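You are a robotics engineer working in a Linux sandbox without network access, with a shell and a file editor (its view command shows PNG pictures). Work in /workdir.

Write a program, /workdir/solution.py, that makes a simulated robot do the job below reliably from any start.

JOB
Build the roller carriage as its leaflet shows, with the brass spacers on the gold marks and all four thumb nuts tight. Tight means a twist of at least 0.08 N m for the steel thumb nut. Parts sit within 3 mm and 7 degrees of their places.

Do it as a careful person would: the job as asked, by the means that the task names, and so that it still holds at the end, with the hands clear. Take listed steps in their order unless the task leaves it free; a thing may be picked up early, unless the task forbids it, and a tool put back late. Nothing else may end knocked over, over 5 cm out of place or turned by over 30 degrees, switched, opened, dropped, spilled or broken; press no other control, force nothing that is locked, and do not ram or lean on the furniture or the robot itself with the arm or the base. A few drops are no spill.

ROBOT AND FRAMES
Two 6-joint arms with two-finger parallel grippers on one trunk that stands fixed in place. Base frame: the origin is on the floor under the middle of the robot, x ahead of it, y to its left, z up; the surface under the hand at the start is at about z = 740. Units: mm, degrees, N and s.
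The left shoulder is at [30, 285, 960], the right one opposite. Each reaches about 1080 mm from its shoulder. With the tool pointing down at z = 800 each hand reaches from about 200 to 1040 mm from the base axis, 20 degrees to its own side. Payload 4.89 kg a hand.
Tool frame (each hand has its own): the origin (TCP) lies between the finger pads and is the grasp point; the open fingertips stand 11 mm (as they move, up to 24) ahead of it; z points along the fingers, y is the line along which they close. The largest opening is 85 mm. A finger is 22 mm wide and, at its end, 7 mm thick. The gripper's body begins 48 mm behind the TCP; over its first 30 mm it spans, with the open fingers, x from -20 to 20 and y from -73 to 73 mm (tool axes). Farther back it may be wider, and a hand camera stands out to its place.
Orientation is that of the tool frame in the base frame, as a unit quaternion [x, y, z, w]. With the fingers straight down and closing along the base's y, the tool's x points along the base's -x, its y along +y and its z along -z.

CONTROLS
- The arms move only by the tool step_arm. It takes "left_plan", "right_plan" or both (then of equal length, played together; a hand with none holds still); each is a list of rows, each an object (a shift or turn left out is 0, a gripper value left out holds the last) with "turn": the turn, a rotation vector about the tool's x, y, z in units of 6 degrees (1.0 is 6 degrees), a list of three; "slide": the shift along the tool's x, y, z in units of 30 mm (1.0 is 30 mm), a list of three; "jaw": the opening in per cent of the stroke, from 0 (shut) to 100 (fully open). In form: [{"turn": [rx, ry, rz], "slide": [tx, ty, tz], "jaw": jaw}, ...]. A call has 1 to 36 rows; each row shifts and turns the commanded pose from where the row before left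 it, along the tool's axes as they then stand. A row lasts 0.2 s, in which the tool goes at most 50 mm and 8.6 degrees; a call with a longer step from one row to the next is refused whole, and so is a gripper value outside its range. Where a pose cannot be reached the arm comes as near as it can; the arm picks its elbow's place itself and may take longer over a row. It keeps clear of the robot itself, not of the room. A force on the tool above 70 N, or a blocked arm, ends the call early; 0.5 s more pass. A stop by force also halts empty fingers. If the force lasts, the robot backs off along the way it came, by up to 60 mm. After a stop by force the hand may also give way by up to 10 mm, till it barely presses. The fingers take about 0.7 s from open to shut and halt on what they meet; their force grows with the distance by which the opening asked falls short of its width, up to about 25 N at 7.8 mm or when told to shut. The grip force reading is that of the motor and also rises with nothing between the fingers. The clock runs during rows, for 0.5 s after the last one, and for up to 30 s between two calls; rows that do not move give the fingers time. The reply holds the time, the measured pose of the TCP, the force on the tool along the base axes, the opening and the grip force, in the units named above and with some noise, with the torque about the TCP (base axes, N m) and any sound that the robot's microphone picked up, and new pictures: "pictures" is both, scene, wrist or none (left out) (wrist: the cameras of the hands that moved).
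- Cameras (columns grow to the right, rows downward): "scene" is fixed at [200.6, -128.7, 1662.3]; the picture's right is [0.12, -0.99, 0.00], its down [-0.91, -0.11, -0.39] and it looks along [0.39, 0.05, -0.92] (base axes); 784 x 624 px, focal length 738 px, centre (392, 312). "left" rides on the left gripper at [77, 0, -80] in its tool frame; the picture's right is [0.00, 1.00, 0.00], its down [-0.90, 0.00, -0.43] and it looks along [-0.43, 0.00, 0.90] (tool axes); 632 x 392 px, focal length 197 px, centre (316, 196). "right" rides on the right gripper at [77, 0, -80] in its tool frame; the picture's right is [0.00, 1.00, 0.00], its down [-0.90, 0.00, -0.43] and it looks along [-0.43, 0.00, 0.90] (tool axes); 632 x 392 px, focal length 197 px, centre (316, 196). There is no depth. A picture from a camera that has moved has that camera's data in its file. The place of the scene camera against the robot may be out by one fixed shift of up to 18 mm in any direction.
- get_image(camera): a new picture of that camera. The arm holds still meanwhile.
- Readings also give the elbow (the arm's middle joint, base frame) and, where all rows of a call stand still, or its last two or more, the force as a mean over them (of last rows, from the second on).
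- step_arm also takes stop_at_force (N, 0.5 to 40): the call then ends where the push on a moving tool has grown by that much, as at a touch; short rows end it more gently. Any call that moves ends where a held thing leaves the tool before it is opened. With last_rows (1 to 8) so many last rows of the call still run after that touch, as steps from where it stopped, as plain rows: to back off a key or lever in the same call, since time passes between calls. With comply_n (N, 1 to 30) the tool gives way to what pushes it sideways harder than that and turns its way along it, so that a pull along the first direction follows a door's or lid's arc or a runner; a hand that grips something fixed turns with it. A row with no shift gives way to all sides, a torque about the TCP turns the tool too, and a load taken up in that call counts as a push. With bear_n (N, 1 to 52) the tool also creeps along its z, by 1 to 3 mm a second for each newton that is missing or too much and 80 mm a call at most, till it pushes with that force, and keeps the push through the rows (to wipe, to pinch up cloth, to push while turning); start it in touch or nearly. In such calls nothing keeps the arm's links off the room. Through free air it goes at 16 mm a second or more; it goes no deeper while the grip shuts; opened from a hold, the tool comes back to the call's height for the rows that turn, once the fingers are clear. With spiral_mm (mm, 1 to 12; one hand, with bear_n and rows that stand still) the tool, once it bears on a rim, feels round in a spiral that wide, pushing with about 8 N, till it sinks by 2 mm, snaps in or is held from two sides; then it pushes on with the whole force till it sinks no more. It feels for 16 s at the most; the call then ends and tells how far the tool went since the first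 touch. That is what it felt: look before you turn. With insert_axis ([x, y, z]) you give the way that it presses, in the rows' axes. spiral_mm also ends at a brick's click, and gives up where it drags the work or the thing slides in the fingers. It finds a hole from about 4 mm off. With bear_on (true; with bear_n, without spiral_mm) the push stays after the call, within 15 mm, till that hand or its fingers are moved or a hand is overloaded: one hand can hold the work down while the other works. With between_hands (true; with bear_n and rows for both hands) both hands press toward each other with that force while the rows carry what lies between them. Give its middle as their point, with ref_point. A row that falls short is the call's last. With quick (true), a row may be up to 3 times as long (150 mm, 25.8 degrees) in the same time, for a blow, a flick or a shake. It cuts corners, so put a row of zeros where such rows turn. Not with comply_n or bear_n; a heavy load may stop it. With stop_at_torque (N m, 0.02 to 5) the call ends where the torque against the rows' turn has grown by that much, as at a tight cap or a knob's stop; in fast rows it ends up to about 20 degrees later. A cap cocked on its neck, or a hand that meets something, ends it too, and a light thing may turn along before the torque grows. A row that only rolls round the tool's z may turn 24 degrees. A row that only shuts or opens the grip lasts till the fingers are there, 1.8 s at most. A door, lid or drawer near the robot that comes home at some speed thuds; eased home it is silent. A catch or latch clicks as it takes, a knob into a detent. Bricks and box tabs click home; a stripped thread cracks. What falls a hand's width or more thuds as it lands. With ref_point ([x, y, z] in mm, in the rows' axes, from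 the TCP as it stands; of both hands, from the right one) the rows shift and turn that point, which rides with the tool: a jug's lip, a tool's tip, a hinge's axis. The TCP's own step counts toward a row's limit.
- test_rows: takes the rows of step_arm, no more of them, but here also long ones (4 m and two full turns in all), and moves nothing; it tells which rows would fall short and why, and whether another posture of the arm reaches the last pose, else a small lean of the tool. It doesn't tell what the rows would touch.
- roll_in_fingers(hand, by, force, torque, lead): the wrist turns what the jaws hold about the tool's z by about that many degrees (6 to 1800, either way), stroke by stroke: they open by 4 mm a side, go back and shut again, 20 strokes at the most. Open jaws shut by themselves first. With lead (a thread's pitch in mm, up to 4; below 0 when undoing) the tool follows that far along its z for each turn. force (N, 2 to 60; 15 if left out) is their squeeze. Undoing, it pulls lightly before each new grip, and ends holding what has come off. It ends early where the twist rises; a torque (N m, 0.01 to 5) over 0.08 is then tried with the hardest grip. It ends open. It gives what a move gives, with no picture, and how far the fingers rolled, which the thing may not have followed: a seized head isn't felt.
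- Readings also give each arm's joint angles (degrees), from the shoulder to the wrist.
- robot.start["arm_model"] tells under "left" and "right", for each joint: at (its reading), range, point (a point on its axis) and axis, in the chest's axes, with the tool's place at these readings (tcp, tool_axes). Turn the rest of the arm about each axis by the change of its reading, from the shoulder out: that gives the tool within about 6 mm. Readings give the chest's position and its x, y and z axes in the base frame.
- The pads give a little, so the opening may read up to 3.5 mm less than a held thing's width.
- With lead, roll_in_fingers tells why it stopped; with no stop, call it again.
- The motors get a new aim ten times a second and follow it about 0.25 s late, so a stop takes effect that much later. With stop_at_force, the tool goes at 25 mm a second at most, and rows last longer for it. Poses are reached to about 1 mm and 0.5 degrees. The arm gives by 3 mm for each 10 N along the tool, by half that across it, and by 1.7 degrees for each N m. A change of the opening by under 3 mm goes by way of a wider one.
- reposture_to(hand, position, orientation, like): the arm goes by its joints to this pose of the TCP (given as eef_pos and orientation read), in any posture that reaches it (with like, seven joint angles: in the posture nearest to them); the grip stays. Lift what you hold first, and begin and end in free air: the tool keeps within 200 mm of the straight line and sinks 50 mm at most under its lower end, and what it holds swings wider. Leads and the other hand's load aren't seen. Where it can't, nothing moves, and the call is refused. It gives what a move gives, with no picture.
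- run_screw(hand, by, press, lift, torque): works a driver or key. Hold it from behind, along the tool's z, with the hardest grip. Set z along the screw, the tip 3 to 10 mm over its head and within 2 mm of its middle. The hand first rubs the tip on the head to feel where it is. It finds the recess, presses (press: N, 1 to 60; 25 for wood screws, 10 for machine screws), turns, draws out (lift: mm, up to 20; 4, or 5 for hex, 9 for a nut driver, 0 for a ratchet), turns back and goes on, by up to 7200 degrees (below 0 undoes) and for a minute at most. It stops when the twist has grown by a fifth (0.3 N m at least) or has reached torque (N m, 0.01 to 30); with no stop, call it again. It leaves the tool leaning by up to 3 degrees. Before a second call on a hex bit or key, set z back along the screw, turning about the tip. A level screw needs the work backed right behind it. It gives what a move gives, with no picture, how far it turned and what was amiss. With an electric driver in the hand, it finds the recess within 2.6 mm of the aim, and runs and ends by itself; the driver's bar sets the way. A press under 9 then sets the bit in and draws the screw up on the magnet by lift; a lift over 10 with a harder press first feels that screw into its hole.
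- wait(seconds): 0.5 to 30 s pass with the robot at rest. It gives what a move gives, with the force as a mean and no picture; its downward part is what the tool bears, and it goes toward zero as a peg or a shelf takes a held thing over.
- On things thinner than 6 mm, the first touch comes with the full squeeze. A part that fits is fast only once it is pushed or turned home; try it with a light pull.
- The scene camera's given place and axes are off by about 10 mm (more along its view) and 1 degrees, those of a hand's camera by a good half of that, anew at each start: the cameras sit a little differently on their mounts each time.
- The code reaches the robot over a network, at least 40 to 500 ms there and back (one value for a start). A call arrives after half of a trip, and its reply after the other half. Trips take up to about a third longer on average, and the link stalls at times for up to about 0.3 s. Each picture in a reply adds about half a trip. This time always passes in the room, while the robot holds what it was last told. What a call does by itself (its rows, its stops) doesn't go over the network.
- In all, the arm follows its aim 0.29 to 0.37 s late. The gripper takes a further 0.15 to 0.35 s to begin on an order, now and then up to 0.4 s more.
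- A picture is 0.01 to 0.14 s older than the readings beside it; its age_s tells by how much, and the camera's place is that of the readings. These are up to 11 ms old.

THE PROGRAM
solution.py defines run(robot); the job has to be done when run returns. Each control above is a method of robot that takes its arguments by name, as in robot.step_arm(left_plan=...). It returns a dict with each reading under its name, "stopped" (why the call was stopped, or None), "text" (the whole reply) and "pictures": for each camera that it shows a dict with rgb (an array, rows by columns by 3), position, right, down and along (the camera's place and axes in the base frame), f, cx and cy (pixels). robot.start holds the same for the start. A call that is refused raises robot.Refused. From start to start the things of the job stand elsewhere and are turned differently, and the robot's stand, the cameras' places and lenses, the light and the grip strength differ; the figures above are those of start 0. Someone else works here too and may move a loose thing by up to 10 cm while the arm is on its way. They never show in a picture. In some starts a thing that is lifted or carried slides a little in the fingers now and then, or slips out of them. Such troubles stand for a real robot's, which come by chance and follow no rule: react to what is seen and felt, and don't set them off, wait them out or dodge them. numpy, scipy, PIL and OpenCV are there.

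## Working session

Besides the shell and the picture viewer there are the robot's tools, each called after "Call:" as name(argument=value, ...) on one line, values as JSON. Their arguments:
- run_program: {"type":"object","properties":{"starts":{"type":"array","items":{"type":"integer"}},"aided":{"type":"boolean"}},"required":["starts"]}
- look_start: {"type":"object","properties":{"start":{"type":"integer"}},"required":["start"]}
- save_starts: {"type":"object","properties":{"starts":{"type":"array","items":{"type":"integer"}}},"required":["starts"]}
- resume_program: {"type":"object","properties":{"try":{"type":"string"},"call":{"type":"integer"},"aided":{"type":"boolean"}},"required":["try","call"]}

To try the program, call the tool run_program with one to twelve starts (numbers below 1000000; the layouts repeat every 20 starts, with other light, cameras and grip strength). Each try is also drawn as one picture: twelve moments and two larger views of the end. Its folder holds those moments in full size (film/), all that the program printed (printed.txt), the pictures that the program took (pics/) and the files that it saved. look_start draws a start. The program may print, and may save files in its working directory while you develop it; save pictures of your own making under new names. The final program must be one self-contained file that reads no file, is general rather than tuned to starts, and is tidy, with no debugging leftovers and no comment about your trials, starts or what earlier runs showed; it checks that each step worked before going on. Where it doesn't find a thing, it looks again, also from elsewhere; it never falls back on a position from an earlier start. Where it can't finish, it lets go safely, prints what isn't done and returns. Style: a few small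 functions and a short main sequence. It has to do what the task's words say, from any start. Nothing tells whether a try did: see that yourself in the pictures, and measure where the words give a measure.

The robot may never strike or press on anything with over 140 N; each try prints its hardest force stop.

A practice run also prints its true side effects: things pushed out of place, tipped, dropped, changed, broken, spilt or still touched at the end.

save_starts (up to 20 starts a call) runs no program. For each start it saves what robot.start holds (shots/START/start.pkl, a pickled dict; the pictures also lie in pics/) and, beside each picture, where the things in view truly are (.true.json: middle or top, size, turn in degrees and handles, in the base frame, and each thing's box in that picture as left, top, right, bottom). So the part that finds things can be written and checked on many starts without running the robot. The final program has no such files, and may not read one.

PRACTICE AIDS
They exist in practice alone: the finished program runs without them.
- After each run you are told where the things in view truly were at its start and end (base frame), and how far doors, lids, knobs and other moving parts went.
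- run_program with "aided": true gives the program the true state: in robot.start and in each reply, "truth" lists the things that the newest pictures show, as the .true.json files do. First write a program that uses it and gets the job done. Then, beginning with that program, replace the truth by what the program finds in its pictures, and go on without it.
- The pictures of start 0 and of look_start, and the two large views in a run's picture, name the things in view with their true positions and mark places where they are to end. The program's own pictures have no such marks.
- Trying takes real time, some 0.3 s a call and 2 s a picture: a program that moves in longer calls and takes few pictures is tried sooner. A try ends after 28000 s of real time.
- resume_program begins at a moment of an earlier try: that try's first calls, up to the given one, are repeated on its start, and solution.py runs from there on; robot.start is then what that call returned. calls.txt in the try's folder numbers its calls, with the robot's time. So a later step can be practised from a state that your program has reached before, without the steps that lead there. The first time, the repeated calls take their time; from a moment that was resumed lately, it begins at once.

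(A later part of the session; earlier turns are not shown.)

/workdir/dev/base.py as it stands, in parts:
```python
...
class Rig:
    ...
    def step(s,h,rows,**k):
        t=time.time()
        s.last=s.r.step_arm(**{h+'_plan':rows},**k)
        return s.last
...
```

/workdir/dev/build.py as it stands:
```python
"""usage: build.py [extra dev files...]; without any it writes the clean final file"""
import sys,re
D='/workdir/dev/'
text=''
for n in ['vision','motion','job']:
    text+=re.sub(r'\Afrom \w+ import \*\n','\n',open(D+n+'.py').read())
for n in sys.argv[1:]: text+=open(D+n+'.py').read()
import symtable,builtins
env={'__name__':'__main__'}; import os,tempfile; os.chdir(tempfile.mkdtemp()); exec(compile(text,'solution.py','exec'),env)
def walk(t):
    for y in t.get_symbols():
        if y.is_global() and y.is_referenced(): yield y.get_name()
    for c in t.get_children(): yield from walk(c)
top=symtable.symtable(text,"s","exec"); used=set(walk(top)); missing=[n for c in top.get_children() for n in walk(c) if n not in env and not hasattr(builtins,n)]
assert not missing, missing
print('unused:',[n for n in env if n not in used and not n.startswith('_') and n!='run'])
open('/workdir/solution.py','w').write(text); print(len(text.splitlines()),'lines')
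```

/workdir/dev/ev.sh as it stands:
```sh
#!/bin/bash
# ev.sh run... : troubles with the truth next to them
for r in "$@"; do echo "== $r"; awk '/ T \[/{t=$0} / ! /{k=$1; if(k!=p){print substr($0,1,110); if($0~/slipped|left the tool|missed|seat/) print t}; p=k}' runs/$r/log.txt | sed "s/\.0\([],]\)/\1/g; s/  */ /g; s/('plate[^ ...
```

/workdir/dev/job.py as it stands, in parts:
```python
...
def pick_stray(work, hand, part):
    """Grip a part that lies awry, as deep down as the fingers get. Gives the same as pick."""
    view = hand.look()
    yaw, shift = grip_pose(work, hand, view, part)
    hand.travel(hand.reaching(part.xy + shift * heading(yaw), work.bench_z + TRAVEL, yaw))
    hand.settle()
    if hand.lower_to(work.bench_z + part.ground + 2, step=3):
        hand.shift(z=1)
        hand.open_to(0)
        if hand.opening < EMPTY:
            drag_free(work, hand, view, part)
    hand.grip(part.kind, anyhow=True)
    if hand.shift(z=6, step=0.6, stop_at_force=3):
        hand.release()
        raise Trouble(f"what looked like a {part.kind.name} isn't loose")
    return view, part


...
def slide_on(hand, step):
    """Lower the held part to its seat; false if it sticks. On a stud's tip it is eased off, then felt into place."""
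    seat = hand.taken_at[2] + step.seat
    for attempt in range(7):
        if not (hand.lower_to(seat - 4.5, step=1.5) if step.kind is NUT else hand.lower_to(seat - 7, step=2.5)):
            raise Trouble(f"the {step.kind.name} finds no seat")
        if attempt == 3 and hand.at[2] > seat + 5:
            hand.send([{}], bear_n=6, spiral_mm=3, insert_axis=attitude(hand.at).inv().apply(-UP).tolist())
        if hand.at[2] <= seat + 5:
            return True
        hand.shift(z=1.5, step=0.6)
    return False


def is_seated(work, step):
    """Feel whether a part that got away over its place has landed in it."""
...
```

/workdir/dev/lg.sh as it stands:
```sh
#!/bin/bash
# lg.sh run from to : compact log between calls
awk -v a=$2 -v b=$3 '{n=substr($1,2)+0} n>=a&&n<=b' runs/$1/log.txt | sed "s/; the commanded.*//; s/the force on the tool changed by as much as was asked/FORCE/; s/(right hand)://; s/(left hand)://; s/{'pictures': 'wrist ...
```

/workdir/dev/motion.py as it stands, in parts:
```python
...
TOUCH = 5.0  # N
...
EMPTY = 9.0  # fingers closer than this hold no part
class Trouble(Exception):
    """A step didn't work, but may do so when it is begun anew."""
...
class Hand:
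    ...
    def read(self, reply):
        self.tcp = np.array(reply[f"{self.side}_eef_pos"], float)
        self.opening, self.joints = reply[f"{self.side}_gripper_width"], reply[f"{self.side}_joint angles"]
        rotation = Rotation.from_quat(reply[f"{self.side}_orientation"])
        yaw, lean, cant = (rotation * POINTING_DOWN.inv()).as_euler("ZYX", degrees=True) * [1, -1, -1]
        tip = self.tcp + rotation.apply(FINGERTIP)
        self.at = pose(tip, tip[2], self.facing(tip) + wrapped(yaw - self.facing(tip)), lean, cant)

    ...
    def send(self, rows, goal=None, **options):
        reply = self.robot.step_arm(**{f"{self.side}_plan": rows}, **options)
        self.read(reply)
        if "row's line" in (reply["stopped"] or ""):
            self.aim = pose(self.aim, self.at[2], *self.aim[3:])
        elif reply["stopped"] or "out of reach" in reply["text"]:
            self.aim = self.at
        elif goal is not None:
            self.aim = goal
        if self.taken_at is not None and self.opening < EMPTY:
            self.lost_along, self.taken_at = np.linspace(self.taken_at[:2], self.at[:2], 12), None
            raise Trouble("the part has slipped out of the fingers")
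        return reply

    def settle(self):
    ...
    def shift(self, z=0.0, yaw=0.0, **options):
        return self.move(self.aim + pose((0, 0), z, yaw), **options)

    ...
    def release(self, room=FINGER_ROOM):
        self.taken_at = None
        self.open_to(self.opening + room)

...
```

Call:
run_program(starts=[20,21,23,24,26,29,31,32], aided=true)

```text
start 20: the program ran to its end; ended at 1237 s after 587 calls; force stops 0; side effects: none; picture: runs/021_start20/film.png
truly, at the start (base frame, mm): black carriage plate middle [487.0, 5.0, 770.0], turned 64.0 degrees; round spacer middle [577.0, -165.0, 746.0], turned -1.0 degrees; white guide roller middle [401.0, -81.0, 746.0], turned 119.0 degrees; round spacer middle [429.0, -122.0, 746.0], turned -29.0 degrees; white guide roller middle [493.0, 203.0, 746.0], turned 46.0 degrees; brass spacer middle [660.0, -130.0, 746.0], turned -65.0 degrees; white guide roller middle [448.0, -169.0, 746.0], turned -48.0 degrees; brass spacer middle [682.0, -76.0, 746.0], turned -21.0 degrees; white guide roller middle [731.0, -139.0, 746.0], turned 89.0 degrees; orange bridge bar middle [542.0, -99.0, 744.0], turned 141.0 degrees; orange bridge bar middle [633.0, -266.0, 744.0], turned -22.0 degrees; steel thumb nut middle [759.0, -48.0, 747.0], turned -65.0 degrees; steel thumb nut middle [609.0, 37.0, 747.0], turned -168.0 degrees; steel thumb nut middle [565.0, 74.0, 747.0], turned -83.0 degrees; steel thumb nut middle [512.0, -206.0, 747.0], turned -30.0 degrees; roller carriage leaflet middle [780.0, 191.0, 873.0], turned -41.0 degrees
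truly, at the end (base frame, mm): black carriage plate middle [541.0, -13.0, 776.0], turned 89.0 degrees; round spacer middle [580.0, -49.0, 766.0], turned -63.0 degrees; white guide roller middle [401.0, -81.0, 746.0], turned 119.0 degrees; round spacer middle [608.0, -108.0, 746.0], turned -104.0 degrees; white guide roller middle [493.0, 203.0, 746.0], turned 46.0 degrees; brass spacer middle [660.0, -130.0, 746.0], turned -65.0 degrees; white guide roller middle [448.0, -169.0, 746.0], turned -48.0 degrees; brass spacer middle [682.0, -76.0, 746.0], turned -21.0 degrees; white guide roller middle [731.0, -139.0, 746.0], turned 89.0 degrees; orange bridge bar middle [533.0, -88.0, 745.0], turned 143.0 degrees; orange bridge bar middle [633.0, -266.0, 744.0], turned -22.0 degrees; steel thumb nut middle [759.0, -48.0, 747.0], turned -65.0 degrees; steel thumb nut middle [613.0, 36.0, 747.0], turned -166.0 degrees; steel thumb nut middle [565.0, 74.0, 747.0], turned -83.0 degrees; steel thumb nut middle [512.0, -206.0, 747.0], turned -30.0 degrees
truly, parts that move: flat spares box right front ear turns from 90 (shut) to 0 (open) degrees: -0 at the start, -0 to -0 on the way, -0 at the end; flat spares box inner wall turns from 90 (shut) to 0 (open) degrees: 0 at the start, 0 to 0 on the way, 0 at the end
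Trying again: the part has slipped out of the fingers.
Trying again: the round spacer has slipped.
Trying again: the round spacer doesn't go on.
Trying again: the round spacer doesn't go on.
Trying again: the round spacer doesn't go on.
Trying again: the round spacer had to be drawn clear.
Trying again: the round spacer isn't as it was seen before.
Putting a fallen round spacer right.
Trying again: the round spacer doesn't go on.
Trying again: the round spacer doesn't go on.
Trying again: the part has slipped out of the fingers.
Trying again: the round spacer doesn't go on.
Trying again: the round spacer doesn't go on.
Stopped: 12 tries with the round spacer were in vain. Not done: round spacer, round spacer, brass spacer, brass spacer, guide roller, guide roller, guide roller, guide roller, bridge bar, bridge bar, thumb nut, thumb nut, thumb nut, thumb nut.
calls 587 rt 1857

start 21: the program ran to its end; ended at 522 s after 284 calls; force stops 0; side effects: none; picture: runs/021_start21/film.png
truly, at the start (base frame, mm): black carriage plate middle [610.0, 7.0, 770.0], turned -60.0 degrees; round spacer middle [520.0, -185.0, 746.0], turned -1.0 degrees; white guide roller middle [410.0, -164.0, 746.0], turned 90.0 degrees; round spacer middle [451.0, 83.0, 746.0], turned -25.0 degrees; white guide roller middle [310.0, -46.0, 746.0], turned 16.0 degrees; brass spacer middle [502.0, 57.0, 746.0], turned 93.0 degrees; white guide roller middle [579.0, -277.0, 746.0], turned -74.0 degrees; brass spacer middle [677.0, -105.0, 746.0], turned 164.0 degrees; white guide roller middle [518.0, -80.0, 746.0], turned -117.0 degrees; orange bridge bar middle [363.0, 35.0, 744.0], turned -133.0 degrees; orange bridge bar middle [728.0, -113.0, 744.0],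 turned 138.0 degrees; steel thumb nut middle [281.0, -1.0, 747.0], turned -110.0 degrees; steel thumb nut middle [532.0, 127.0, 747.0], turned 119.0 degrees; steel thumb nut middle [550.0, -144.0, 747.0], turned 121.0 degrees; steel thumb nut middle [788.0, -158.0, 747.0], turned 61.0 degrees; roller carriage leaflet middle [787.0, 177.0, 873.0], turned -29.0 degrees
truly, at the end (base frame, mm): black carriage plate middle [608.0, 6.0, 770.0], turned -59.0 degrees; round spacer middle [556.0, 15.0, 756.0], turned 89.0 degrees; white guide roller middle [557.0, 15.0, 768.0], turned -130.0 degrees; round spacer middle [625.0, 56.0, 756.0], turned -45.0 degrees; white guide roller middle [625.0, 56.0, 768.0], turned -10.0 degrees; brass spacer middle [591.0, -44.0, 756.0], turned 0.0 degrees; white guide roller middle [591.0, -43.0, 768.0], turned -154.0 degrees; brass spacer middle [660.0, -2.0, 756.0], turned 179.0 degrees; white guide roller middle [660.0, -3.0, 768.0], turned -127.0 degrees; orange bridge bar middle [626.0, -23.0, 778.0], turned 121.0 degrees; orange bridge bar middle [591.0, 36.0, 778.0], turned 121.0 degrees; steel thumb nut middle [660.0, -2.0, 796.0], turned -139.0 degrees; steel thumb nut middle [591.0, -43.0, 796.0], turned 11.0 degrees; steel thumb nut middle [556.0, 15.0, 796.0], turned -149.0 degrees; steel thumb nut middle [625.0, 56.0, 796.0], turned 61.0 degrees; door lever middle [679.0, 695.0, 1021.0], turned to -0.0 degrees (shut 0.0, open 40.0)
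truly, parts that move: flat spares box inner wall turns from 90 (shut) to 0 (open) degrees: 0 at the start, 0 to 0 on the way, 0 at the end; door lever turns from 0 (shut) to 40 (open) degrees: -0 at the start, -0 to -0 on the way, -0 at the end; flat spares box left front ear turns from 90 (shut) to 0 (open) degrees: -0 at the start, -0 to -0 on the way, -0 at the end
Trying again: the guide roller isn't as it was seen before.
calls 284 rt 750

start 23: the program ran to its end; ended at 580 s after 295 calls; force stops 0; side effects: none; picture: runs/021_start23/film.png
truly, at the start (base frame, mm): black carriage plate middle [564.0, 65.0, 770.0], turned -53.0 degrees; round spacer middle [488.0, 304.0, 746.0], turned -146.0 degrees; white guide roller middle [310.0, 39.0, 746.0], turned 135.0 degrees; round spacer middle [490.0, -51.0, 746.0], turned 38.0 degrees; white guide roller middle [451.0, 130.0, 746.0], turned 142.0 degrees; brass spacer middle [642.0, 154.0, 746.0], turned -4.0 degrees; white guide roller middle [618.0, -106.0, 746.0], turned 110.0 degrees; brass spacer middle [635.0, -15.0, 746.0], turned -120.0 degrees; white guide roller middle [703.0, 85.0, 746.0], turned -101.0 degrees; orange bridge bar middle [426.0, -1.0, 744.0], turned -56.0 degrees; orange bridge bar middle [498.0, -141.0, 744.0], turned -60.0 degrees; steel thumb nut middle [348.0, 66.0, 747.0], turned -20.0 degrees; steel thumb nut middle [521.0, 231.0, 747.0], turned -110.0 degrees; steel thumb nut middle [674.0, -45.0, 747.0], turned -7.0 degrees; steel thumb nut middle [542.0, -198.0, 747.0], turned 168.0 degrees; roller carriage leaflet middle [763.0, 261.0, 873.0], turned -44.0 degrees
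truly, at the end (base frame, mm): black carriage plate middle [564.0, 66.0, 770.0], turned -53.0 degrees; round spacer middle [575.0, 117.0, 756.0], turned -168.0 degrees; white guide roller middle [616.0, 63.0, 768.0], turned 112.0 degrees; round spacer middle [511.0, 68.0, 756.0], turned 103.0 degrees; white guide roller middle [552.0, 14.0, 768.0], turned 52.0 degrees; brass spacer middle [552.0, 15.0, 756.0], turned -55.0 degrees; white guide roller middle [511.0, 68.0, 768.0], turned -153.0 degrees; brass spacer middle [616.0, 63.0, 756.0], turned -113.0 degrees; white guide roller middle [575.0, 117.0, 768.0], turned -103.0 degrees; orange bridge bar middle [585.0, 39.0, 778.0], turned -53.0 degrees; orange bridge bar middle [543.0, 93.0, 778.0], turned -53.0 degrees; steel thumb nut middle [616.0, 63.0, 796.0], turned -42.0 degrees; steel thumb nut middle [553.0, 15.0, 796.0], turned 148.0 degrees; steel thumb nut middle [575.0, 117.0, 796.0], turned -1.0 degrees; steel thumb nut middle [511.0, 69.0, 796.0], turned -74.0 degrees
truly, parts that move: flat spares box right front ear turns from 90 (shut) to 0 (open) degrees: -0 at the start, -0 to -0 on the way, -0 at the end; flat spares box inner wall turns from 90 (shut) to 0 (open) degrees: 0 at the start, 0 to 0 on the way, 0 at the end
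calls 295 rt 786

start 24: the program ran to its end; ended at 514 s after 279 calls; force stops 0; side effects: none; picture: runs/021_start24/film.png
truly, at the start (base frame, mm): black carriage plate middle [690.0, -38.0, 770.0], turned 146.0 degrees; round spacer middle [487.0, 61.0, 746.0], turned 60.0 degrees; white guide roller middle [535.0, -127.0, 746.0], turned -14.0 degrees; round spacer middle [720.0, -184.0, 746.0], turned -67.0 degrees; white guide roller middle [393.0, 39.0, 746.0], turned -92.0 degrees; brass spacer middle [666.0, -259.0, 746.0], turned -151.0 degrees; white guide roller middle [616.0, -213.0, 746.0], turned -140.0 degrees; brass spacer middle [428.0, -67.0, 746.0], turned 44.0 degrees; white guide roller middle [596.0, 66.0, 746.0], turned 68.0 degrees; orange bridge bar middle [478.0, 137.0, 744.0], turned 161.0 degrees; orange bridge bar middle [893.0, -117.0, 744.0], turned 134.0 degrees; steel thumb nut middle [468.0, -6.0, 747.0], turned 9.0 degrees; steel thumb nut middle [583.0, 240.0, 747.0], turned 110.0 degrees; steel thumb nut middle [625.0, 122.0, 747.0], turned -102.0 degrees; steel thumb nut middle [513.0, 21.0, 747.0], turned 13.0 degrees; flat spares box right front ear middle [725.0, -364.0, 741.0], turned to -0.0 degrees (shut 90.0, open 0.0)
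truly, at the end (base frame, mm): black carriage plate middle [689.0, -38.0, 770.0], turned 146.0 degrees; round spacer middle [695.0, -90.0, 756.0], turned -15.0 degrees; white guide roller middle [695.0, -90.0, 768.0], turned -79.0 degrees; round spacer middle [739.0, -23.0, 756.0], turned -31.0 degrees; white guide roller middle [639.0, -52.0, 768.0], turned 4.0 degrees; brass spacer middle [683.0, 14.0, 756.0], turned -33.0 degrees; white guide roller middle [739.0, -24.0, 768.0], turned -104.0 degrees; brass spacer middle [639.0, -52.0, 756.0], turned 147.0 degrees; white guide roller middle [683.0, 14.0, 768.0], turned 85.0 degrees; orange bridge bar middle [660.0, -19.0, 778.0], turned 146.0 degrees; orange bridge bar middle [717.0, -57.0, 778.0], turned 146.0 degrees; steel thumb nut middle [638.0, -52.0, 796.0], turned 104.0 degrees; steel thumb nut middle [683.0, 14.0, 796.0], turned 116.0 degrees; steel thumb nut middle [695.0, -90.0, 796.0], turned -174.0 degrees; steel thumb nut middle [739.0, -23.0, 796.0], turned 19.0 degrees
truly, parts that move: flat spares box right front ear turns from 90 (shut) to 0 (open) degrees: -0 at the start, -0 to -0 on the way, -0 at the end; flat spares box left front ear turns from 90 (shut) to 0 (open) degrees: -0 at the start, -0 to -0 on the way, -0 at the end; flat spares box inner wall turns from 90 (shut) to 0 (open) degrees: 0 at the start, 0 to 0 on the way, 0 at the end
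calls 279 rt 706

start 26: the program ran to its end; ended at 591 s after 294 calls; force stops 0; side effects: none; picture: runs/021_start26/film.png
truly, at the start (base frame, mm): black carriage plate middle [632.0, -19.0, 770.0], turned -27.0 degrees; round spacer middle [362.0, 90.0, 746.0], turned 77.0 degrees; white guide roller middle [493.0, 43.0, 746.0], turned 106.0 degrees; round spacer middle [551.0, -94.0, 746.0], turned 20.0 degrees; white guide roller middle [473.0, 136.0, 746.0], turned 48.0 degrees; brass spacer middle [595.0, -228.0, 746.0], turned -98.0 degrees; white guide roller middle [645.0, -269.0, 746.0], turned 166.0 degrees; brass spacer middle [575.0, 91.0, 746.0], turned -40.0 degrees; white guide roller middle [700.0, -182.0, 746.0], turned 138.0 degrees; orange bridge bar middle [317.0, -46.0, 744.0], turned -126.0 degrees; orange bridge bar middle [489.0, -215.0, 744.0], turned -163.0 degrees; steel thumb nut middle [836.0, -117.0, 747.0], turned -118.0 degrees; steel thumb nut middle [387.0, -139.0, 747.0], turned -16.0 degrees; steel thumb nut middle [535.0, -172.0, 747.0], turned -35.0 degrees; steel thumb nut middle [489.0, -120.0, 747.0], turned 160.0 degrees; flat spares box right front ear middle [689.0, -399.0, 741.0], turned to -0.0 degrees (shut 90.0, open 0.0)
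truly, at the end (base frame, mm): black carriage plate middle [632.0, -19.0, 770.0], turned -27.0 degrees; white guide roller middle [644.0, -70.0, 768.0], turned 29.0 degrees; round spacer middle [584.0, -40.0, 756.0], turned 143.0 degrees; white guide roller middle [680.0, 1.0, 768.0], turned 61.0 degrees; brass spacer middle [645.0, -70.0, 756.0], turned -88.0 degrees; white guide roller middle [620.0, 32.0, 768.0], turned -136.0 degrees; brass spacer middle [680.0, 1.0, 756.0], turned -28.0 degrees; white guide roller middle [584.0, -40.0, 768.0], turned -89.0 degrees; orange bridge bar middle [662.0, -34.0, 778.0], turned 153.0 degrees; orange bridge bar middle [602.0, -4.0, 778.0], turned 153.0 degrees; steel thumb nut middle [644.0, -70.0, 796.0], turned -165.0 degrees; steel thumb nut middle [584.0, -40.0, 796.0], turned 138.0 degrees; steel thumb nut middle [620.0, 32.0, 796.0], turned -4.0 degrees; steel thumb nut middle [681.0, 1.0, 796.0], turned -167.0 degrees
truly, parts that move: flat spares box right front ear turns from 90 (shut) to 0 (open) degrees: -0 at the start, -0 to -0 on the way, -0 at the end; flat spares box inner wall turns from 90 (shut) to 0 (open) degrees: 0 at the start, 0 to 0 on the way, 0 at the end
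Trying again: the part has slipped out of the fingers.
calls 294 rt 789

start 29: the program ran to its end; ended at 620 s after 285 calls; force stops 0; side effects: none; picture: runs/021_start29/film.png
truly, at the start (base frame, mm): black carriage plate middle [670.0, -39.0, 770.0], turned -8.0 degrees; round spacer middle [554.0, -83.0, 746.0], turned 68.0 degrees; white guide roller middle [430.0, -138.0, 746.0], turned 45.0 degrees; round spacer middle [517.0, -51.0, 746.0], turned 171.0 degrees; white guide roller middle [555.0, 42.0, 746.0], turned 163.0 degrees; brass spacer middle [582.0, -199.0, 746.0], turned -170.0 degrees; white guide roller middle [523.0, -183.0, 746.0], turned -161.0 degrees; brass spacer middle [593.0, -128.0, 746.0], turned 31.0 degrees; white guide roller middle [484.0, 64.0, 746.0], turned -44.0 degrees; orange bridge bar middle [513.0, 168.0, 744.0], turned -90.0 degrees; orange bridge bar middle [671.0, -268.0, 744.0], turned -15.0 degrees; steel thumb nut middle [588.0, 85.0, 747.0], turned 113.0 degrees; steel thumb nut middle [429.0, 118.0, 747.0], turned 6.0 degrees; steel thumb nut middle [834.0, -66.0, 747.0], turned 121.0 degrees; steel thumb nut middle [693.0, -178.0, 747.0], turned 64.0 degrees; roller carriage leaflet middle [819.0, 236.0, 873.0], turned -32.0 degrees
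truly, at the end (base frame, mm): black carriage plate middle [669.0, -38.0, 770.0], turned -8.0 degrees; round spacer middle [641.0, 6.0, 756.0], turned 120.0 degrees; white guide roller middle [708.0, -4.0, 768.0], turned -3.0 degrees; round spacer middle [629.0, -73.0, 756.0], turned 33.0 degrees; white guide roller middle [630.0, -73.0, 768.0], turned 25.0 degrees; brass spacer middle [709.0, -4.0, 756.0], turned 112.0 degrees; white guide roller middle [697.0, -83.0, 768.0], turned 171.0 degrees; brass spacer middle [697.0, -83.0, 756.0], turned 51.0 degrees; white guide roller middle [641.0, 6.0, 768.0], turned -12.0 degrees; orange bridge bar middle [636.0, -34.0, 778.0], turned -8.0 degrees; orange bridge bar middle [703.0, -44.0, 778.0], turned -8.0 degrees; steel thumb nut middle [697.0, -83.0, 796.0], turned 65.0 degrees; steel thumb nut middle [630.0, -73.0, 796.0], turned -151.0 degrees; steel thumb nut middle [708.0, -4.0, 796.0], turned 94.0 degrees; steel thumb nut middle [641.0, 6.0, 796.0], turned 126.0 degrees
truly, parts that move: flat spares box inner wall turns from 90 (shut) to 0 (open) degrees: 0 at the start, 0 to 0 on the way, 0 at the end
calls 285 rt 811

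start 31: the program ran to its end; ended at 656 s after 300 calls; force stops 0; side effects: none; picture: runs/021_start31/film.png
truly, at the start (base frame, mm): black carriage plate middle [662.0, 15.0, 770.0], turned -46.0 degrees; round spacer middle [619.0, 184.0, 746.0], turned 23.0 degrees; white guide roller middle [472.0, -87.0, 746.0], turned -109.0 degrees; round spacer middle [530.0, 62.0, 746.0], turned 24.0 degrees; white guide roller middle [538.0, -57.0, 746.0], turned 21.0 degrees; brass spacer middle [936.0, -58.0, 746.0], turned 12.0 degrees; white guide roller middle [782.0, 83.0, 746.0], turned 75.0 degrees; brass spacer middle [628.0, -98.0, 746.0], turned 31.0 degrees; white guide roller middle [730.0, -111.0, 746.0], turned -82.0 degrees; orange bridge bar middle [455.0, 10.0, 744.0], turned 93.0 degrees; orange bridge bar middle [813.0, -176.0, 744.0], turned -53.0 degrees; steel thumb nut middle [736.0, -46.0, 747.0], turned -130.0 degrees; steel thumb nut middle [631.0, 129.0, 747.0], turned 85.0 degrees; steel thumb nut middle [746.0, 115.0, 747.0], turned 124.0 degrees; steel thumb nut middle [589.0, -143.0, 747.0], turned -101.0 degrees; flat spares box inner wall middle [826.0, -261.0, 741.0], turned to 0.0 degrees (shut 90.0, open 0.0)
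truly, at the end (base frame, mm): black carriage plate middle [662.0, 15.0, 770.0], turned -45.0 degrees; round spacer middle [610.0, 11.0, 756.0], turned 108.0 degrees; white guide roller middle [666.0, 67.0, 768.0], turned -44.0 degrees; round spacer middle [666.0, 67.0, 756.0], turned 14.0 degrees; white guide roller middle [714.0, 18.0, 768.0], turned 27.0 degrees; brass spacer middle [714.0, 19.0, 756.0], turned 77.0 degrees; white guide roller middle [609.0, 10.0, 768.0], turned 180.0 degrees; brass spacer middle [657.0, -37.0, 756.0], turned 13.0 degrees; white guide roller middle [657.0, -37.0, 768.0], turned -147.0 degrees; orange bridge bar middle [638.0, 38.0, 778.0], turned 135.0 degrees; orange bridge bar middle [685.0, -9.0, 778.0], turned -45.0 degrees; steel thumb nut middle [714.0, 19.0, 796.0], turned -76.0 degrees; steel thumb nut middle [609.0, 11.0, 796.0], turned -180.0 degrees; steel thumb nut middle [666.0, 67.0, 796.0], turned 128.0 degrees; steel thumb nut middle [657.0, -38.0, 796.0], turned -177.0 degrees
truly, parts that move: flat spares box inner wall turns from 90 (shut) to 0 (open) degrees: 0 at the start, 0 to 0 on the way, 0 at the end
Trying again: the round spacer isn't as it was seen before.
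calls 300 rt 849

start 32: the program ran to its end; ended at 549 s after 292 calls; force stops 0; side effects: none; picture: runs/021_start32/film.png
truly, at the start (base frame, mm): black carriage plate middle [575.0, -82.0, 770.0], turned -111.0 degrees; round spacer middle [702.0, 103.0, 746.0], turned 175.0 degrees; white guide roller middle [453.0, -45.0, 746.0], turned 62.0 degrees; round spacer middle [638.0, 125.0, 746.0], turned 117.0 degrees; white guide roller middle [382.0, 89.0, 746.0], turned 15.0 degrees; brass spacer middle [431.0, 111.0, 746.0], turned 74.0 degrees; white guide roller middle [400.0, -144.0, 746.0], turned -60.0 degrees; brass spacer middle [463.0, -151.0, 746.0], turned -32.0 degrees; white guide roller middle [649.0, -204.0, 746.0], turned 143.0 degrees; orange bridge bar middle [542.0, 50.0, 744.0], turned -69.0 degrees; orange bridge bar middle [458.0, -209.0, 744.0], turned -77.0 degrees; steel thumb nut middle [397.0, -7.0, 747.0], turned 128.0 degrees; steel thumb nut middle [326.0, 36.0, 747.0], turned -48.0 degrees; steel thumb nut middle [510.0, -280.0, 747.0], turned -121.0 degrees; steel thumb nut middle [677.0, -296.0, 747.0], turned 64.0 degrees; pulley middle [630.0, -440.0, 749.0], turned 90.0 degrees
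truly, at the end (base frame, mm): black carriage plate middle [576.0, -82.0, 770.0], turned -111.0 degrees; round spacer middle [625.0, -64.0, 756.0], turned -157.0 degrees; white guide roller middle [601.0, -128.0, 768.0], turned 0.0 degrees; round spacer middle [551.0, -35.0, 756.0], turned 145.0 degrees; white guide roller middle [625.0, -65.0, 768.0], turned 23.0 degrees; white guide roller middle [551.0, -36.0, 768.0], turned -31.0 degrees; brass spacer middle [526.0, -99.0, 756.0], turned 128.0 degrees; white guide roller middle [526.0, -99.0, 768.0], turned -78.0 degrees; orange bridge bar middle [564.0, -113.0, 778.0], turned -111.0 degrees; orange bridge bar middle [588.0, -50.0, 778.0], turned -112.0 degrees; steel thumb nut middle [526.0, -99.0, 796.0], turned -124.0 degrees; steel thumb nut middle [551.0, -35.0, 796.0], turned -49.0 degrees; steel thumb nut middle [601.0, -128.0, 796.0], turned -162.0 degrees; steel thumb nut middle [625.0, -64.0, 796.0], turned 61.0 degrees; flat spares box right front ear middle [355.0, -420.0, 741.0], turned to -0.0 degrees (shut 90.0, open 0.0); flat spares box right side middle [355.0, -522.0, 741.0], turned to -0.0 degrees (shut 90.0, open 0.0)
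truly, parts that move: flat spares box inner wall turns from 90 (shut) to 0 (open) degrees: 0 at the start, 0 to 0 on the way, 0 at the end; flat spares box right front ear turns from 90 (shut) to 0 (open) degrees: -0 at the start, -0 to -0 on the way, -0 at the end; flat spares box right side turns from 90 (shut) to 0 (open) degrees: -0 at the start, -0 to -0 on the way, -0 at the end
calls 292 rt 732
```

```bash
cd /workdir; grep -o "^\[[0-9]* \|('plate[^)]*)" runs/021_start20/log.txt | awk '/^\[/{c=$0;next} {if($0!=p)print c,$0; p=$0}' | head -20; dev/lg.sh 021_start20 36 112 175 | grep -v "settle\|> \|strays \[\]\|T \[('plate[^(]*$" | head -110
```

```text
[6  ('plate', [487.0, 5.0, 770.0], 64.0, 0)
[49  ('plate', [540.0, -51.0, 777.0], 112.0, 5)
[76  ('plate', [539.0, -51.0, 777.0], 112.0, 5)
[81  ('plate', [539.0, -51.0, 777.0], 114.0, 5)
[87  ('plate', [539.0, -51.0, 777.0], 115.0, 5)
[89  ('plate', [540.0, -56.0, 777.0], 110.0, 5)
[122  ('plate', [540.0, -56.0, 778.0], 110.0, 5)
[123  ('plate', [539.0, -56.0, 777.0], 110.0, 5)
[130  ('plate', [538.0, -57.0, 777.0], 118.0, 5)
[131  ('plate', [537.0, -56.0, 777.0], 118.0, 5)
[134  ('plate', [537.0, -56.0, 777.0], 119.0, 5)
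[141  ('plate', [537.0, -54.0, 777.0], 120.0, 6)
[142  ('plate', [537.0, -55.0, 777.0], 122.0, 5)
[143  ('plate', [537.0, -54.0, 777.0], 122.0, 5)
[145  ('plate', [537.0, -54.0, 777.0], 123.0, 5)
[149  ('plate', [537.0, -56.0, 777.0], 129.0, 6)
[153  ('plate', [537.0, -56.0, 777.0], 129.0, 5)
[154  ('plate', [537.0, -56.0, 777.0], 129.0, 6)
[155  ('plate', [537.0, -56.0, 777.0], 130.0, 6)
[180  ('plate', [536.0, -53.0, 777.0], 130.0, 7)
[36 76s rt86] . r 3r at [ 575.53 -165.64 761.1 30.02 0.14 -0.08] F [0.5, -0.4, 0.2] Mz -0.01 w 32.0 g 0.1 j7 -17.3 
[37 79s rt89] . r 8r {force': 5.0} at [ 576.73 -165.54 741.5 30.02 0.14 -0.08] F [0.1, -0.5, 0.6] Mz 0.06 w 32.0 g 0.0 j7 -17.3 
[38 80s rt91] . r jaw0 at [ 576.73 -165.54 741.6 30.02 0.14 -0.08] F [0.4, 0, -0.5] Mz -0.02 w 16.1 g 35.5 j7 -17.3 
[38 80s rt91] < pick [ <round spacer [ 576.75 -165.45] yaw 0.0 sup 0.92 gr [-0.08 0.18]>] 
[39 82s rt93] . r 4r at [ 575.83 -164.54 812.9 30.02 0.14 -0.08] F [0.5, -0.2, 0] Mz 0.03 w 16.1 g 35.3 j7 -17.2 
[39 82s rt93] T [('space', [576, -164, 817], -1, 0)]
[40 85s rt96] . r 8r at [506.89 -42.95 813.4 -25.54 0.03 0.11] F [-0.1, -0.4, -0.7] Mz 0.0 w 16.1 g 35.8 j7 52.4 
[40 85s rt96] T [('space', [507, -43, 818], -57, 0)]
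[42 87s rt100] . r 1r PIC at [507.99 -43.25 813.2 -25.88 0.03 0.11] F [0.2, 0, 0.3] Mz -0.01 w 16.1 g 35.9 j7 52.7 
[42 87s rt100] T [('space', [508, -43, 818], -57, 0)]
[42 87s rt100] < check_plate < [486.77 4.63] yaw 64.2 sup 0.88 gr [-0.01]>
[43 89s rt101] . r 3r at [507.19 -42.35 810.2 -25.88 0.03 0.11] F [0.3, -0.1, -0.4] Mz 0.0 w 16.1 g 35.5 j7 52.9 
[43 89s rt101] T [('space', [507, -42, 815], -57, 0)]
[44 94s rt108] . r 27r {force': 5.0} at [507.44 -43.46 770.8 -25.88 0.14 0.09] F [0.4, -0.3, -0.2] Mz -0.01 w 8.1 g 35.7 j7 52.8 row 19 FORCE
[44 94s rt108] ! slide_on Trouble('the part has slipped out of the fingers')
[44 94s rt108] ! mount Trouble('the part has slipped out of the fingers')
[45 95s rt111] . r 4r at [506.93 -44.4 811.6 -25.88 0.16 0.2 ] F [-0.1, 0.9, -9.8] Mz 0.02 w 8.1 g 35.4 j7 52.8 
[46 96s rt113] . r 2r at [508.99 -41.55 897.4 -25.88 0.03 0.11] F [-1.7, 0.6, -11.4] Mz -0.04 w 8.1 g 35.8 j7 52.9 
[47 98s rt115] . r 4r at [512.08 -38.87 902.9 -24.82 0.04 -0.36] F [0.5, 0.3, 0.3] Mz -0.01 w 0.2 g 28.5 j7 51.7 row 2 the held thing left the tool
[48 100s rt117] . r 4r at [557.9 3.6 899.4 -0.23 -0.23 0. ] F [0.5, 0.5, 0.1] Mz 0.0 w 0.2 g 28.7 j7 28.7 
[49 101s rt118] . r 1r PIC at [557.95 3.65 899.5 -0.34 -0.11 -0.11] F [0, -0.4, 0.3] Mz 0.0 w 0.2 g 29.6 j7 28.8 
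[49 101s rt118] NEW {'name': 'round spacer', 'centre': [590, -68, 767], 'size': [16, 16, 12], 'yaw': -34, 'tilt': 5, 'foot_top_z': [760, 774]}
[49 101s rt118] T [('space', [590, -68, 767], -34, 5)]
[49 101s rt119] < strays [<round spacer~ [ 428.1 -123.15] yaw 165.4 sup 0.00 gr [15.64 15.95] on 0>] 
[50 105s rt123] . r 13r at [ 419.53 -199.4 899.6 -96.16 0.01 0.16] F [-0.7, -0.3, -0.2] Mz 0.0 w 0.2 g 28.5 j7 109.2 
[51 106s rt124] . r 2r at [ 419.76 -199.16 825.3 -96.08 0.18 0.31] F [-0.5, -0.3, -0.3] Mz 0.04 w 0.2 g 29.5 j7 109.2 
[52 107s rt126] . r 1r PIC at [ 419.8 -199.13 825.4 -96.08 0.09 0.24] F [0.4, 0.4, 0] Mz -0.01 w 0.2 g 28.7 j7 109.2 
[53 110s rt129] . r jaw32 at [ 419.8 -199.13 825.4 -96.08 0.09 0.24] F [-0.4, -1, 0.3] Mz 0.0 w 32.0 g 0.1 j7 109.2 
[54 115s rt133] . r 19r at [ 427.43 -121.89 811.4 39.73 -0.08 0.22] F [-0.3, 0.7, -0.1] Mz -0.05 w 32.0 g 0.0 j7 -17.0 
[55 116s rt135] . r 1r PIC at [ 427.43 -121.79 811.4 39.62 -0.08 0.22] F [-0.6, 0, 0.7] Mz 0.02 w 32.0 g 0.1 j7 -16.9 
[55 116s rt135] T [('space', [429, -122, 746], -29, 0)]
[55 116s rt136] < look_at [ <round spacer [ 428.46 -122.25] yaw 0.0 sup 0.86 gr [-0.18 0.14]>] 
[55 116s rt137] < grip_pose [40. 0.] 
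[56 119s rt139] . r 1r at [ 427.33 -122.59 811.6 39.62 -0.08 0.22] F [0.1, 0.5, -0.3] Mz -0.02 w 32.0 g 0.1 j7 -17.0 
[57 121s rt140] . r 4r at [ 428.73 -122.79 769.2 39.62 -0.08 0.22] F [0.7, -0.8, -0.4] Mz -0.01 w 32.0 g 0.0 j7 -17.1 
[58 122s rt142] . r 1r PIC at [ 428.63 -122.79 769.3 39.62 -0.08 0.22] F [-0.3, -0.9, 0.2] Mz 0.01 w 32.0 g 0.1 j7 -17.1 
[58 122s rt142] T [('space', [429, -122, 746], -29, 0)]
[58 122s rt143] < look_at [ <round spacer [ 428.59 -122.21] yaw 0.0 sup 0.92 gr [-0.16 0.18]>] 
[59 125s rt145] . r 3r at [ 427.73 -122.79 760.9 39.62 -0.08 0.22] F [0.6, -0.5, -0.2] Mz -0.02 w 32.0 g 0.1 j7 -17.0 
[60 128s rt147] . r 8r {force': 5.0} at [ 427.63 -122.69 741.5 39.62 -0.08 0.22] F [0.3, 0.9, -0.2] Mz -0.04 w 32.0 g 0.0 j7 -17.0 
[61 129s rt149] . r jaw0 at [ 427.63 -122.69 741.6 39.62 -0.08 0.22] F [0.5, 0.5, -0.5] Mz 0.01 w 15.7 g 36.0 j7 -17.0 
[61 129s rt149] < pick [ <round spacer [ 428.59 -122.21] yaw 0.0 sup 0.92 gr [-0.16 0.18]>] 
[62 131s rt152] . r 4r at [ 427.69 -122.91 813.6 39.62 -0.19 0.18] F [0.5, 0.1, 0.7] Mz 0.03 w 15.7 g 35.7 j7 -17.0 
[62 131s rt152] T [('space', [428, -122, 818], -30, 0)]
[63 133s rt156] . r 6r at [592.84 -74.01 812.8 20.39 -0.07 -0.25] F [-0.3, -0.2, 1] Mz -0.01 w 15.7 g 35.8 j7 0.3 
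[63 133s rt156] T [('space', [590, -68, 767], -34, 5), ('space', [594, -74, 819], -52, 0)]
[65 136s rt160] . r 1r PIC at [592.93 -73.27 813.9 20.87 -0.05 -0.36] F [0.2, -0.3, 0.5] Mz 0.02 w 15.7 g 35.8 j7 -0.2 
[65 136s rt160] T [('space', [590, -68, 767], -34, 5), ('space', [594, -73, 820], -51, 0)]
[66 137s rt162] . r 2r at [593.03 -73.47 899.9 20.87 -0.05 -0.36] F [-0.9, -0.2, -1.2] Mz 0.02 w 15.7 g 35.7 j7 -0.2 
[66 137s rt162] T [('space', [590, -68, 767], -34, 5), ('space', [594, -73, 906], -51, 0)]
[67 139s rt165] . r 3r at [615.75 -55.85 899.9 -0.11 -0.11 -0.11] F [-0.1, 0.7, 0.5] Mz -0.02 w 15.7 g 35.6 j7 21.6 
[67 139s rt165] T [('space', [617, -56, 906], -72, 0)]
[68 140s rt167] . r 1r PIC at [615.75 -56. 900. 0. -0.11 -0.23] F [0.6, 0.1, -0.4] Mz -0.03 w 15.7 g 36.1 j7 21.5 
[68 140s rt167] T [('space', [617, -56, 906], -72, 0)]
[69 142s rt170] . r 3r at [592.27 -68.6 898.9 22.37 -0.16 0.2 ] F [0, -0.6, 0.1] Mz -0.04 w 15.7 g 36.1 j7 -1.0 
[69 142s rt170] T [('space', [590, -68, 767], -34, 5), ('space', [593, -68, 905], -50, 0)]
[70 143s rt172] . r 3r at [593.16 -68.96 813.9 22.37 -0.13 0.09] F [-1.2, 0, 0] Mz 0.01 w 15.7 g 35.4 j7 -1.1 
[70 143s rt172] T [('space', [590, -68, 767], -34, 5), ('space', [594, -68, 820], -50, 0)]
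[72 146s rt177] . r 1r PIC at [591.86 -68.96 813.8 22.37 -0.13 0.09] F [0.3, -1, 0.5] Mz 0.01 w 15.7 g 35.7 j7 -1.0 
[72 146s rt177] T [('space', [590, -68, 767], -34, 5), ('space', [593, -68, 820], -50, 0)]
[72 146s rt177] < check_plate < [542.16 -52.3 ] yaw 112.5 sup 0.62 gr [1.05]>
[73 148s rt179] . r 4r at [588.86 -68.56 811.3 22.37 -0.13 0.09] F [0.8, 0.1, 3.7] Mz 0.0 w 15.7 g 35.7 j7 -0.9 
[73 148s rt179] T [('space', [590, -68, 767], -34, 5), ('space', [590, -68, 817], -50, 0)]
[74 149s rt181] . r 27r {force': 5.0} at [588.76 -68.36 811.3 22.37 -0.13 0.09] F [0.2, 0.5, 1.5] Mz -0.05 w 15.7 g 35.7 j7 -0.9 row 3 FORCE
[74 149s rt181] T [('space', [590, -68, 767], -34, 5), ('space', [590, -68, 817], -50, 0)]
[75 150s rt184] . r 3r at [589.76 -69.66 812.3 22.37 -0.13 0.09] F [0.3, 0, 0.4] Mz 0.05 w 15.7 g 36.0 j7 -1.0 
[75 150s rt184] T [('space', [590, -68, 767], -34, 5), ('space', [591, -69, 818], -50, 0)]
[76 152s rt186] . r 28r {force': 5.0} at [589.66 -69.16 811.5 22.37 -0.13 0.09] F [0.3, -0.3, 1.3] Mz 0.02 w 15.7 g 36.0 j7 -1.0 row 3 FORCE
[76 152s rt186] T [('space', [590, -68, 767], -34, 5), ('space', [591, -69, 818], -50, 0)]
[77 154s rt189] . r 3r at [588.56 -69.26 812.4 22.37 -0.13 0.09] F [-1, -0.8, 1] Mz -0.02 w 15.7 g 36.0 j7 -0.9 
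[77 154s rt189] T [('space', [590, -68, 767], -34, 5), ('space', [590, -69, 819], -50, 0)]
[78 155s rt191] . r 28r {force': 5.0} at [589.06 -69.36 811.4 22.37 -0.13 0.09] F [0, -0.5, 1] Mz 0.0 w 15.7 g 35.6 j7 -0.9 row 3 FORCE
[78 155s rt191] T [('space', [590, -68, 767], -34, 5), ('space', [590, -69, 818], -50, 0)]
[79 157s rt193] . r 3r at [588.96 -69.36 813.2 22.37 -0.13 0.09] F [0.4, 0.3, 0.3] Mz 0.0 w 15.7 g 36.2 j7 -0.9 
[79 157s rt193] T [('space', [590, -68, 767], -34, 5), ('space', [590, -69, 819], -50, 0)]
[80 158s rt196] . r 28r {force': 5.0} at [589.06 -69.06 811.5 22.37 -0.13 0.09] F [-0.5, -0.1, 1.2] Mz 0.0 w 15.7 g 35.9 j7 -0.9 row 4 FORCE
[80 158s rt196] T [('space', [590, -68, 767], -34, 5), ('space', [590, -69, 817], -50, 0)]
[81 171s rt220] . r 1r {'bear_n': 6, 'spiral_mm': 3} at [588.08 -65.45 780.7 22.37 -0.18 0.32] F [0.4, 0.4, 1.2] Mz -0.03 w 15.7 g 36.1 j7 -0.5 row 1 it sank and bears again, 
[81 171s rt220] T [('space', [590, -66, 767], -32, 5), ('space', [589, -65, 787], -50, 0)]
[82 172s rt223] . r 3r at [588.08 -65.55 780.8 22.37 -0.18 0.32] F [0.1, 0.1, -2.2] Mz -0.03 w 15.7 g 36.2 j7 -0.5 
[82 172s rt223] T [('space', [590, -66, 767], -32, 5), ('space', [589, -65, 787], -50, 0)]
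[83 174s rt227] . r 16r {force': 5.0} at [588.18 -65.35 780.3 22.37 -0.18 0.32] F [-0.3, 0.9, -1.6] Mz 0.01 w 15.7 g 35.7 j7 -0.5 row 4 FORCE
[83 174s rt227] T [('space', [590, -66, 767], -31, 5), ('space', [589, -65, 786], -50, 0)]
[84 176s rt230] . r 3r at [588.08 -65.45 780.5 22.37 -0.18 0.32] F [-0.5, -0.4, -2.2] Mz 0.0 w 15.7 g 35.7 j7 -0.5 
[84 176s rt230] T [('space', [590, -66, 767], -31, 5), ('space', [589, -65, 787], -50, 0)]
[85 177s rt233] . r 15r {force': 5.0} at [588.28 -65.15 780. 22.37 -0.18 0.32] F [0.2, 0.9, -1.5] Mz -0.03 w 15.7 g 36.1 j7 -0.5 row 3 FORCE
[85 177s rt233] T [('space', [590, -66, 767], -31, 5), ('space', [589, -65, 786], -50, 1)]
[86 179s rt236] . r 3r at [588.18 -65.25 780.2 22.37 -0.18 0.32] F [0.4, 0, -4.9] Mz -0.01 w 15.7 g 35.9 j7 -0.5 
[86 179s rt236] T [('space', [590, -66, 767], -31, 5), ('space', [589, -65, 786], -50, 1)]
[87 180s rt239] . r 15r {force': 5.0} at [588.78 -65.15 778.4 22.37 -0.18 0.32] F [0.3, 0.1, -4] Mz -0.01 w 15.7 g 35.7 j7 -0.5 row 4 FORCE
[87 180s rt239] T [('space', [591, -66, 767], -31, 5), ('space', [590, -65, 784], -50, 1)]
[88 182s rt243] . r 3r at [587.93 -65.16 778.7 22.37 -0.29 0.29] F [-0.5, 0.1, -7.9] Mz -0.04 w 15.7 g 35.5 j7 -0.5 
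[88 182s rt243] T [('space', [590, -66, 768], -31, 5), ('space', [589, -65, 785], -50, 1)]
[88 182s rt243] < slide_on False 
[89 183s rt246] . r 2r at [588.76 -64.36 819.4 22.37 -0.13 0.09] F [-0.3, 0.5, -0.3] Mz 0.01 w 15.7 g 36.0 j7 -0.5 
[89 183s rt246] T [('space', [590, -75, 768], -35, 5), ('space', [590, -64, 825], -52, 12)]
[90 184s rt248] . r 1r at [592.57 -67.76 819. 22.26 0.07 -0.34] F [-0.3, -0.9, -0.2] Mz 0.0 w 15.7 g 35.4 j7 -1.1 
[90 184s rt248] T [('space', [590, -75, 768], -35, 5), ('space', [593, -68, 824], -52, 12)]
[92 187s rt252] . r 1r PIC at [592.37 -67.86 815.3 22.37 0.07 -0.34] F [0.2, -0.1, 0] Mz 0.01 w 15.7 g 36.1 j7 -1.1 
[92 187s rt252] T [('space', [590, -75, 768], -35, 5), ('space', [593, -68, 821], -52, 12)]
[93 188s rt254] . r 2r at [591.63 -68.22 900.4 22.37 -0.07 -0.25] F [0.4, -0.3, -0.9] Mz -0.01 w 15.7 g 35.7 j7 -1.1 
[93 188s rt254] T [('space', [590, -75, 768], -35, 5), ('space', [592, -68, 906], -52, 12)]
[94 190s rt257] . r 3r at [613.84 -51.4 899.2 0.11 0.34 0. ] F [0.5, -0.7, -1.4] Mz 0.0 w 15.7 g 35.9 j7 22.0 
[94 190s rt257] NEW {'name': 'round spacer', 'centre': [590, -75, 768], 'size': [16, 16, 12], 'yaw': -35, 'tilt': 5, 'foot_top_z': [761, 774]}
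[94 190s rt257] T [('space', [590, -75, 768], -35, 5), ('space', [615, -51, 905], -74, 12)]
[95 191s rt260] . r 1r PIC at [613.7 -51.66 899.5 -0. 0.23 -0.34] F [0.4, 0.4, 0.6] Mz 0.04 w 15.7 g 36.3 j7 21.9 
[95 191s rt260] T [('space', [614, -52, 905], -74, 12)]
[96 193s rt263] . r 3r at [591.9 -75.37 898.6 21.09 -0.2 -0.15] F [0.9, -0.6, -0.3] Mz 0.03 w 15.7 g 36.0 j7 -0.4 
[96 193s rt263] T [('space', [590, -75, 768], -35, 5), ('space', [593, -75, 904], -53, 12)]
[97 194s rt266] . r 3r at [592.41 -76.25 814.3 20.98 -0.02 0.11] F [0.8, -0.1, 0.2] Mz 0.02 w 15.7 g 35.9 j7 -0.4 
```

```bash
cd /workdir && python3 - <<'E'
def rep(a,b):
    global s
    assert s.count(a)==1,(s.count(a),a)
    s=s.replace(a,b)
p='dev/motion.py'; s=open(p).read()
rep('''            self.lost_along, self.taken_at = np.linspace(self.taken_at[:2], self.at[:2], 12), None
            raise Trouble("the part has slipped out of the fingers")
        return reply
''','''            self.lose("the part has slipped out of the fingers")
        return reply

    def lose(self, reason):
        """Give the held part up for lost. The fingers open, since they may have shut on a stud in its stead."""
        self.lost_along = np.linspace(self.taken_at[:2], self.at[:2], 12)
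        self.release()
        raise Trouble(reason)
''')
open(p,'w').write(s)
p='dev/job.py'; s=open(p).read()
rep('''        hand.shift(z=1.5, step=0.6)
    return False
''','''        hand.shift(z=1.5, step=0.6)
    if hand.shift(z=start - hand.aim[2], step=2, stop_at_force=TOUCH):
        hand.lose(f"the {step.kind.name} is stuck on its stud")
    return False
''')
rep("    seat = hand.taken_at[2] + step.seat\n","    start, seat = hand.aim[2], hand.taken_at[2] + step.seat\n")
rep('''        if hand.opening < EMPTY:
            drag_free''','''        if hand.opening < 3:
            drag_free''')
open(p,'w').write(s)
E
python3 dev/build.py hooks x_notight; cat dev/t13.py; python3 dev/t13.py 021_start2{1,3,4,6,9} 021_start3{1,2} | cut -c1-250; dev/ev.sh 021_start26
```

```text
unused: []
1153 lines
import re,glob,numpy as np,ast
# in-hand offsets: truth minus fingertips, at the lift, and before the descent; and insertion effort
for f in sorted(glob.glob('/workdir/runs/01[267]_*/log.txt')):
    L=open(f).read().split('\n'); out=[]; eff=[]; at=None; off=[]; inside=False
    for l in L:
        m=re.search(r' at \[([^\]]*)\].* w ([\d.]+)',l)
        if m: at=np.array(m[1].split(),float); w=float(m[2])
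        if '> pick' in l: off=[]
        if ' T [' in l and at[2]>805 and w>10:
            for t in ast.literal_eval(l[l.index(' T [')+3:]):
                if abs(t[1][2]-at[2]-5)<9 and 'plate' not in t[0]:
                    d=np.array(t[1])-at[:3]; a=np.radians(at[3]); off.append((round(d[0]*np.cos(a)+d[1]*np.sin(a)),round(d[2]),t[3]))
        if '> slide_on' in l:
            eff.append(''); inside=True
            if off and (max(abs(o[0]) for o in off)>2 or max(abs(o[1]-4.5) for o in off)>2 or max(o[2]%180 for o in off)>1): out.append((l.split()[0][1:],l.split('@')[0].split()[-1],off))
        if '< slide_on' in l or '! slide' in l: inside=False
        if inside and 'stop_at_force' in l: eff[-1]+='.'
        if inside and 'spiral' in l: eff[-1]+='S'
    print(f.split('/')[-2],' '.join(eff)); 
    for o in out: print('    ',str(o).replace(' ',''))
012_start11 ....S. ....S... .. .. .... .. .. .. ....S.......... .. ..... ... ... ..
     ('144','spacer',[(-1,-1,0),(-1,-1,0),(0,-1,0),(0,0,0)])
012_start8 .. ... ..... ..... ....S. ....S. .. .. ....S. .. ... ... .... . ....S.
     ('175','roller',[(3,7,0),(3,7,1),(3,7,1),(2,7,1)])
     ('280','nut',[(0,6,0),(0,7,0),(0,6,0),(1,6,0)])
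     ('340','nut',[(-2,6,1),(-2,6,0),(-3,6,0),(-2,6,0)])
     ('476','nut',[(3,6,180),(3,5,180),(3,6,180),(3,5,180),(4,6,180),(4,6,180),(4,6,180),(3,6,180),(4,6,180)])
     ('539','nut',[(1,6,180),(1,7,180),(1,7,180),(1,7,180)])
016_start25 . .... . . . . .. . .
     ('47','spacer',[(2,3,0),(2,3,1),(3,2,0),(3,3,0)])
     ('191','bar',[(0,2,0),(0,2,0),(0,3,0),(0,3,0)])
016_start7 . . . . . . . . ....S ....S. . . ....S .
     ('220','bar',[(1,0,0),(1,1,0),(1,1,0),(1,1,0)])
     ('244','bar',[(0,3,0),(0,0,0),(0,0,0),(0,0,0),(0,0,0),(0,0,0),(0,0,0)])
     ('304','nut',[(1,6,1),(0,9,0),(0,9,0),(1,9,0)])
017_start10 . . . ... . .. . . .. . . . .. .
     ('199','bar',[(0,3,0),(0,2,0),(0,2,0),(0,2,0)])
     ('218','bar',[(-1,3,0),(0,2,0),(-1,2,0),(0,2,0)])
017_start14 .. . . .. . . . . .. . . . . .
     ('226','bar',[(0,3,0),(-1,2,0),(0,3,0),(-1,3,0)])
017_start15 ..
017_start17 . . . . . . . .. . . . . .. .
     ('202','roller',[(-3,6,0),(-3,6,0),(-3,6,0),(-3,7,0)])
     ('224','bar',[(-3,4,0),(-3,5,1),(-4,5,1),(-3,5,1)])
     ('298','nut',[(-3,2,1),(-2,2,0),(-3,3,0),(-2,2,0),(-3,2,0)])
     ('335','nut',[(-1,3,0),(-1,2,1),(0,3,1),(0,3,1)])
017_start19 . . . . . . ....S . . . . . . .
     ('164','roller',[(-1,5,0),(-1,2,0),(-1,2,0),(0,2,0),(0,2,0)])
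     ('205','bar',[(-1,3,0),(0,2,0),(0,2,0),(0,3,0)])
     ('222','bar',[(0,1,0),(1,2,0),(1,1,0),(1,2,0)])
017_start22 . . . . . . . . . .... . . . .
     ('185','bar',[(0,2,0),(0,2,0),(0,3,0),(1,2,0)])
== 021_start26
[125 257s rt325] ! check_plate Trouble('the part has slipped out of the fingers')
[124 255s rt322] T [('rolle', [644, -269, 817], 166, 0)]
```

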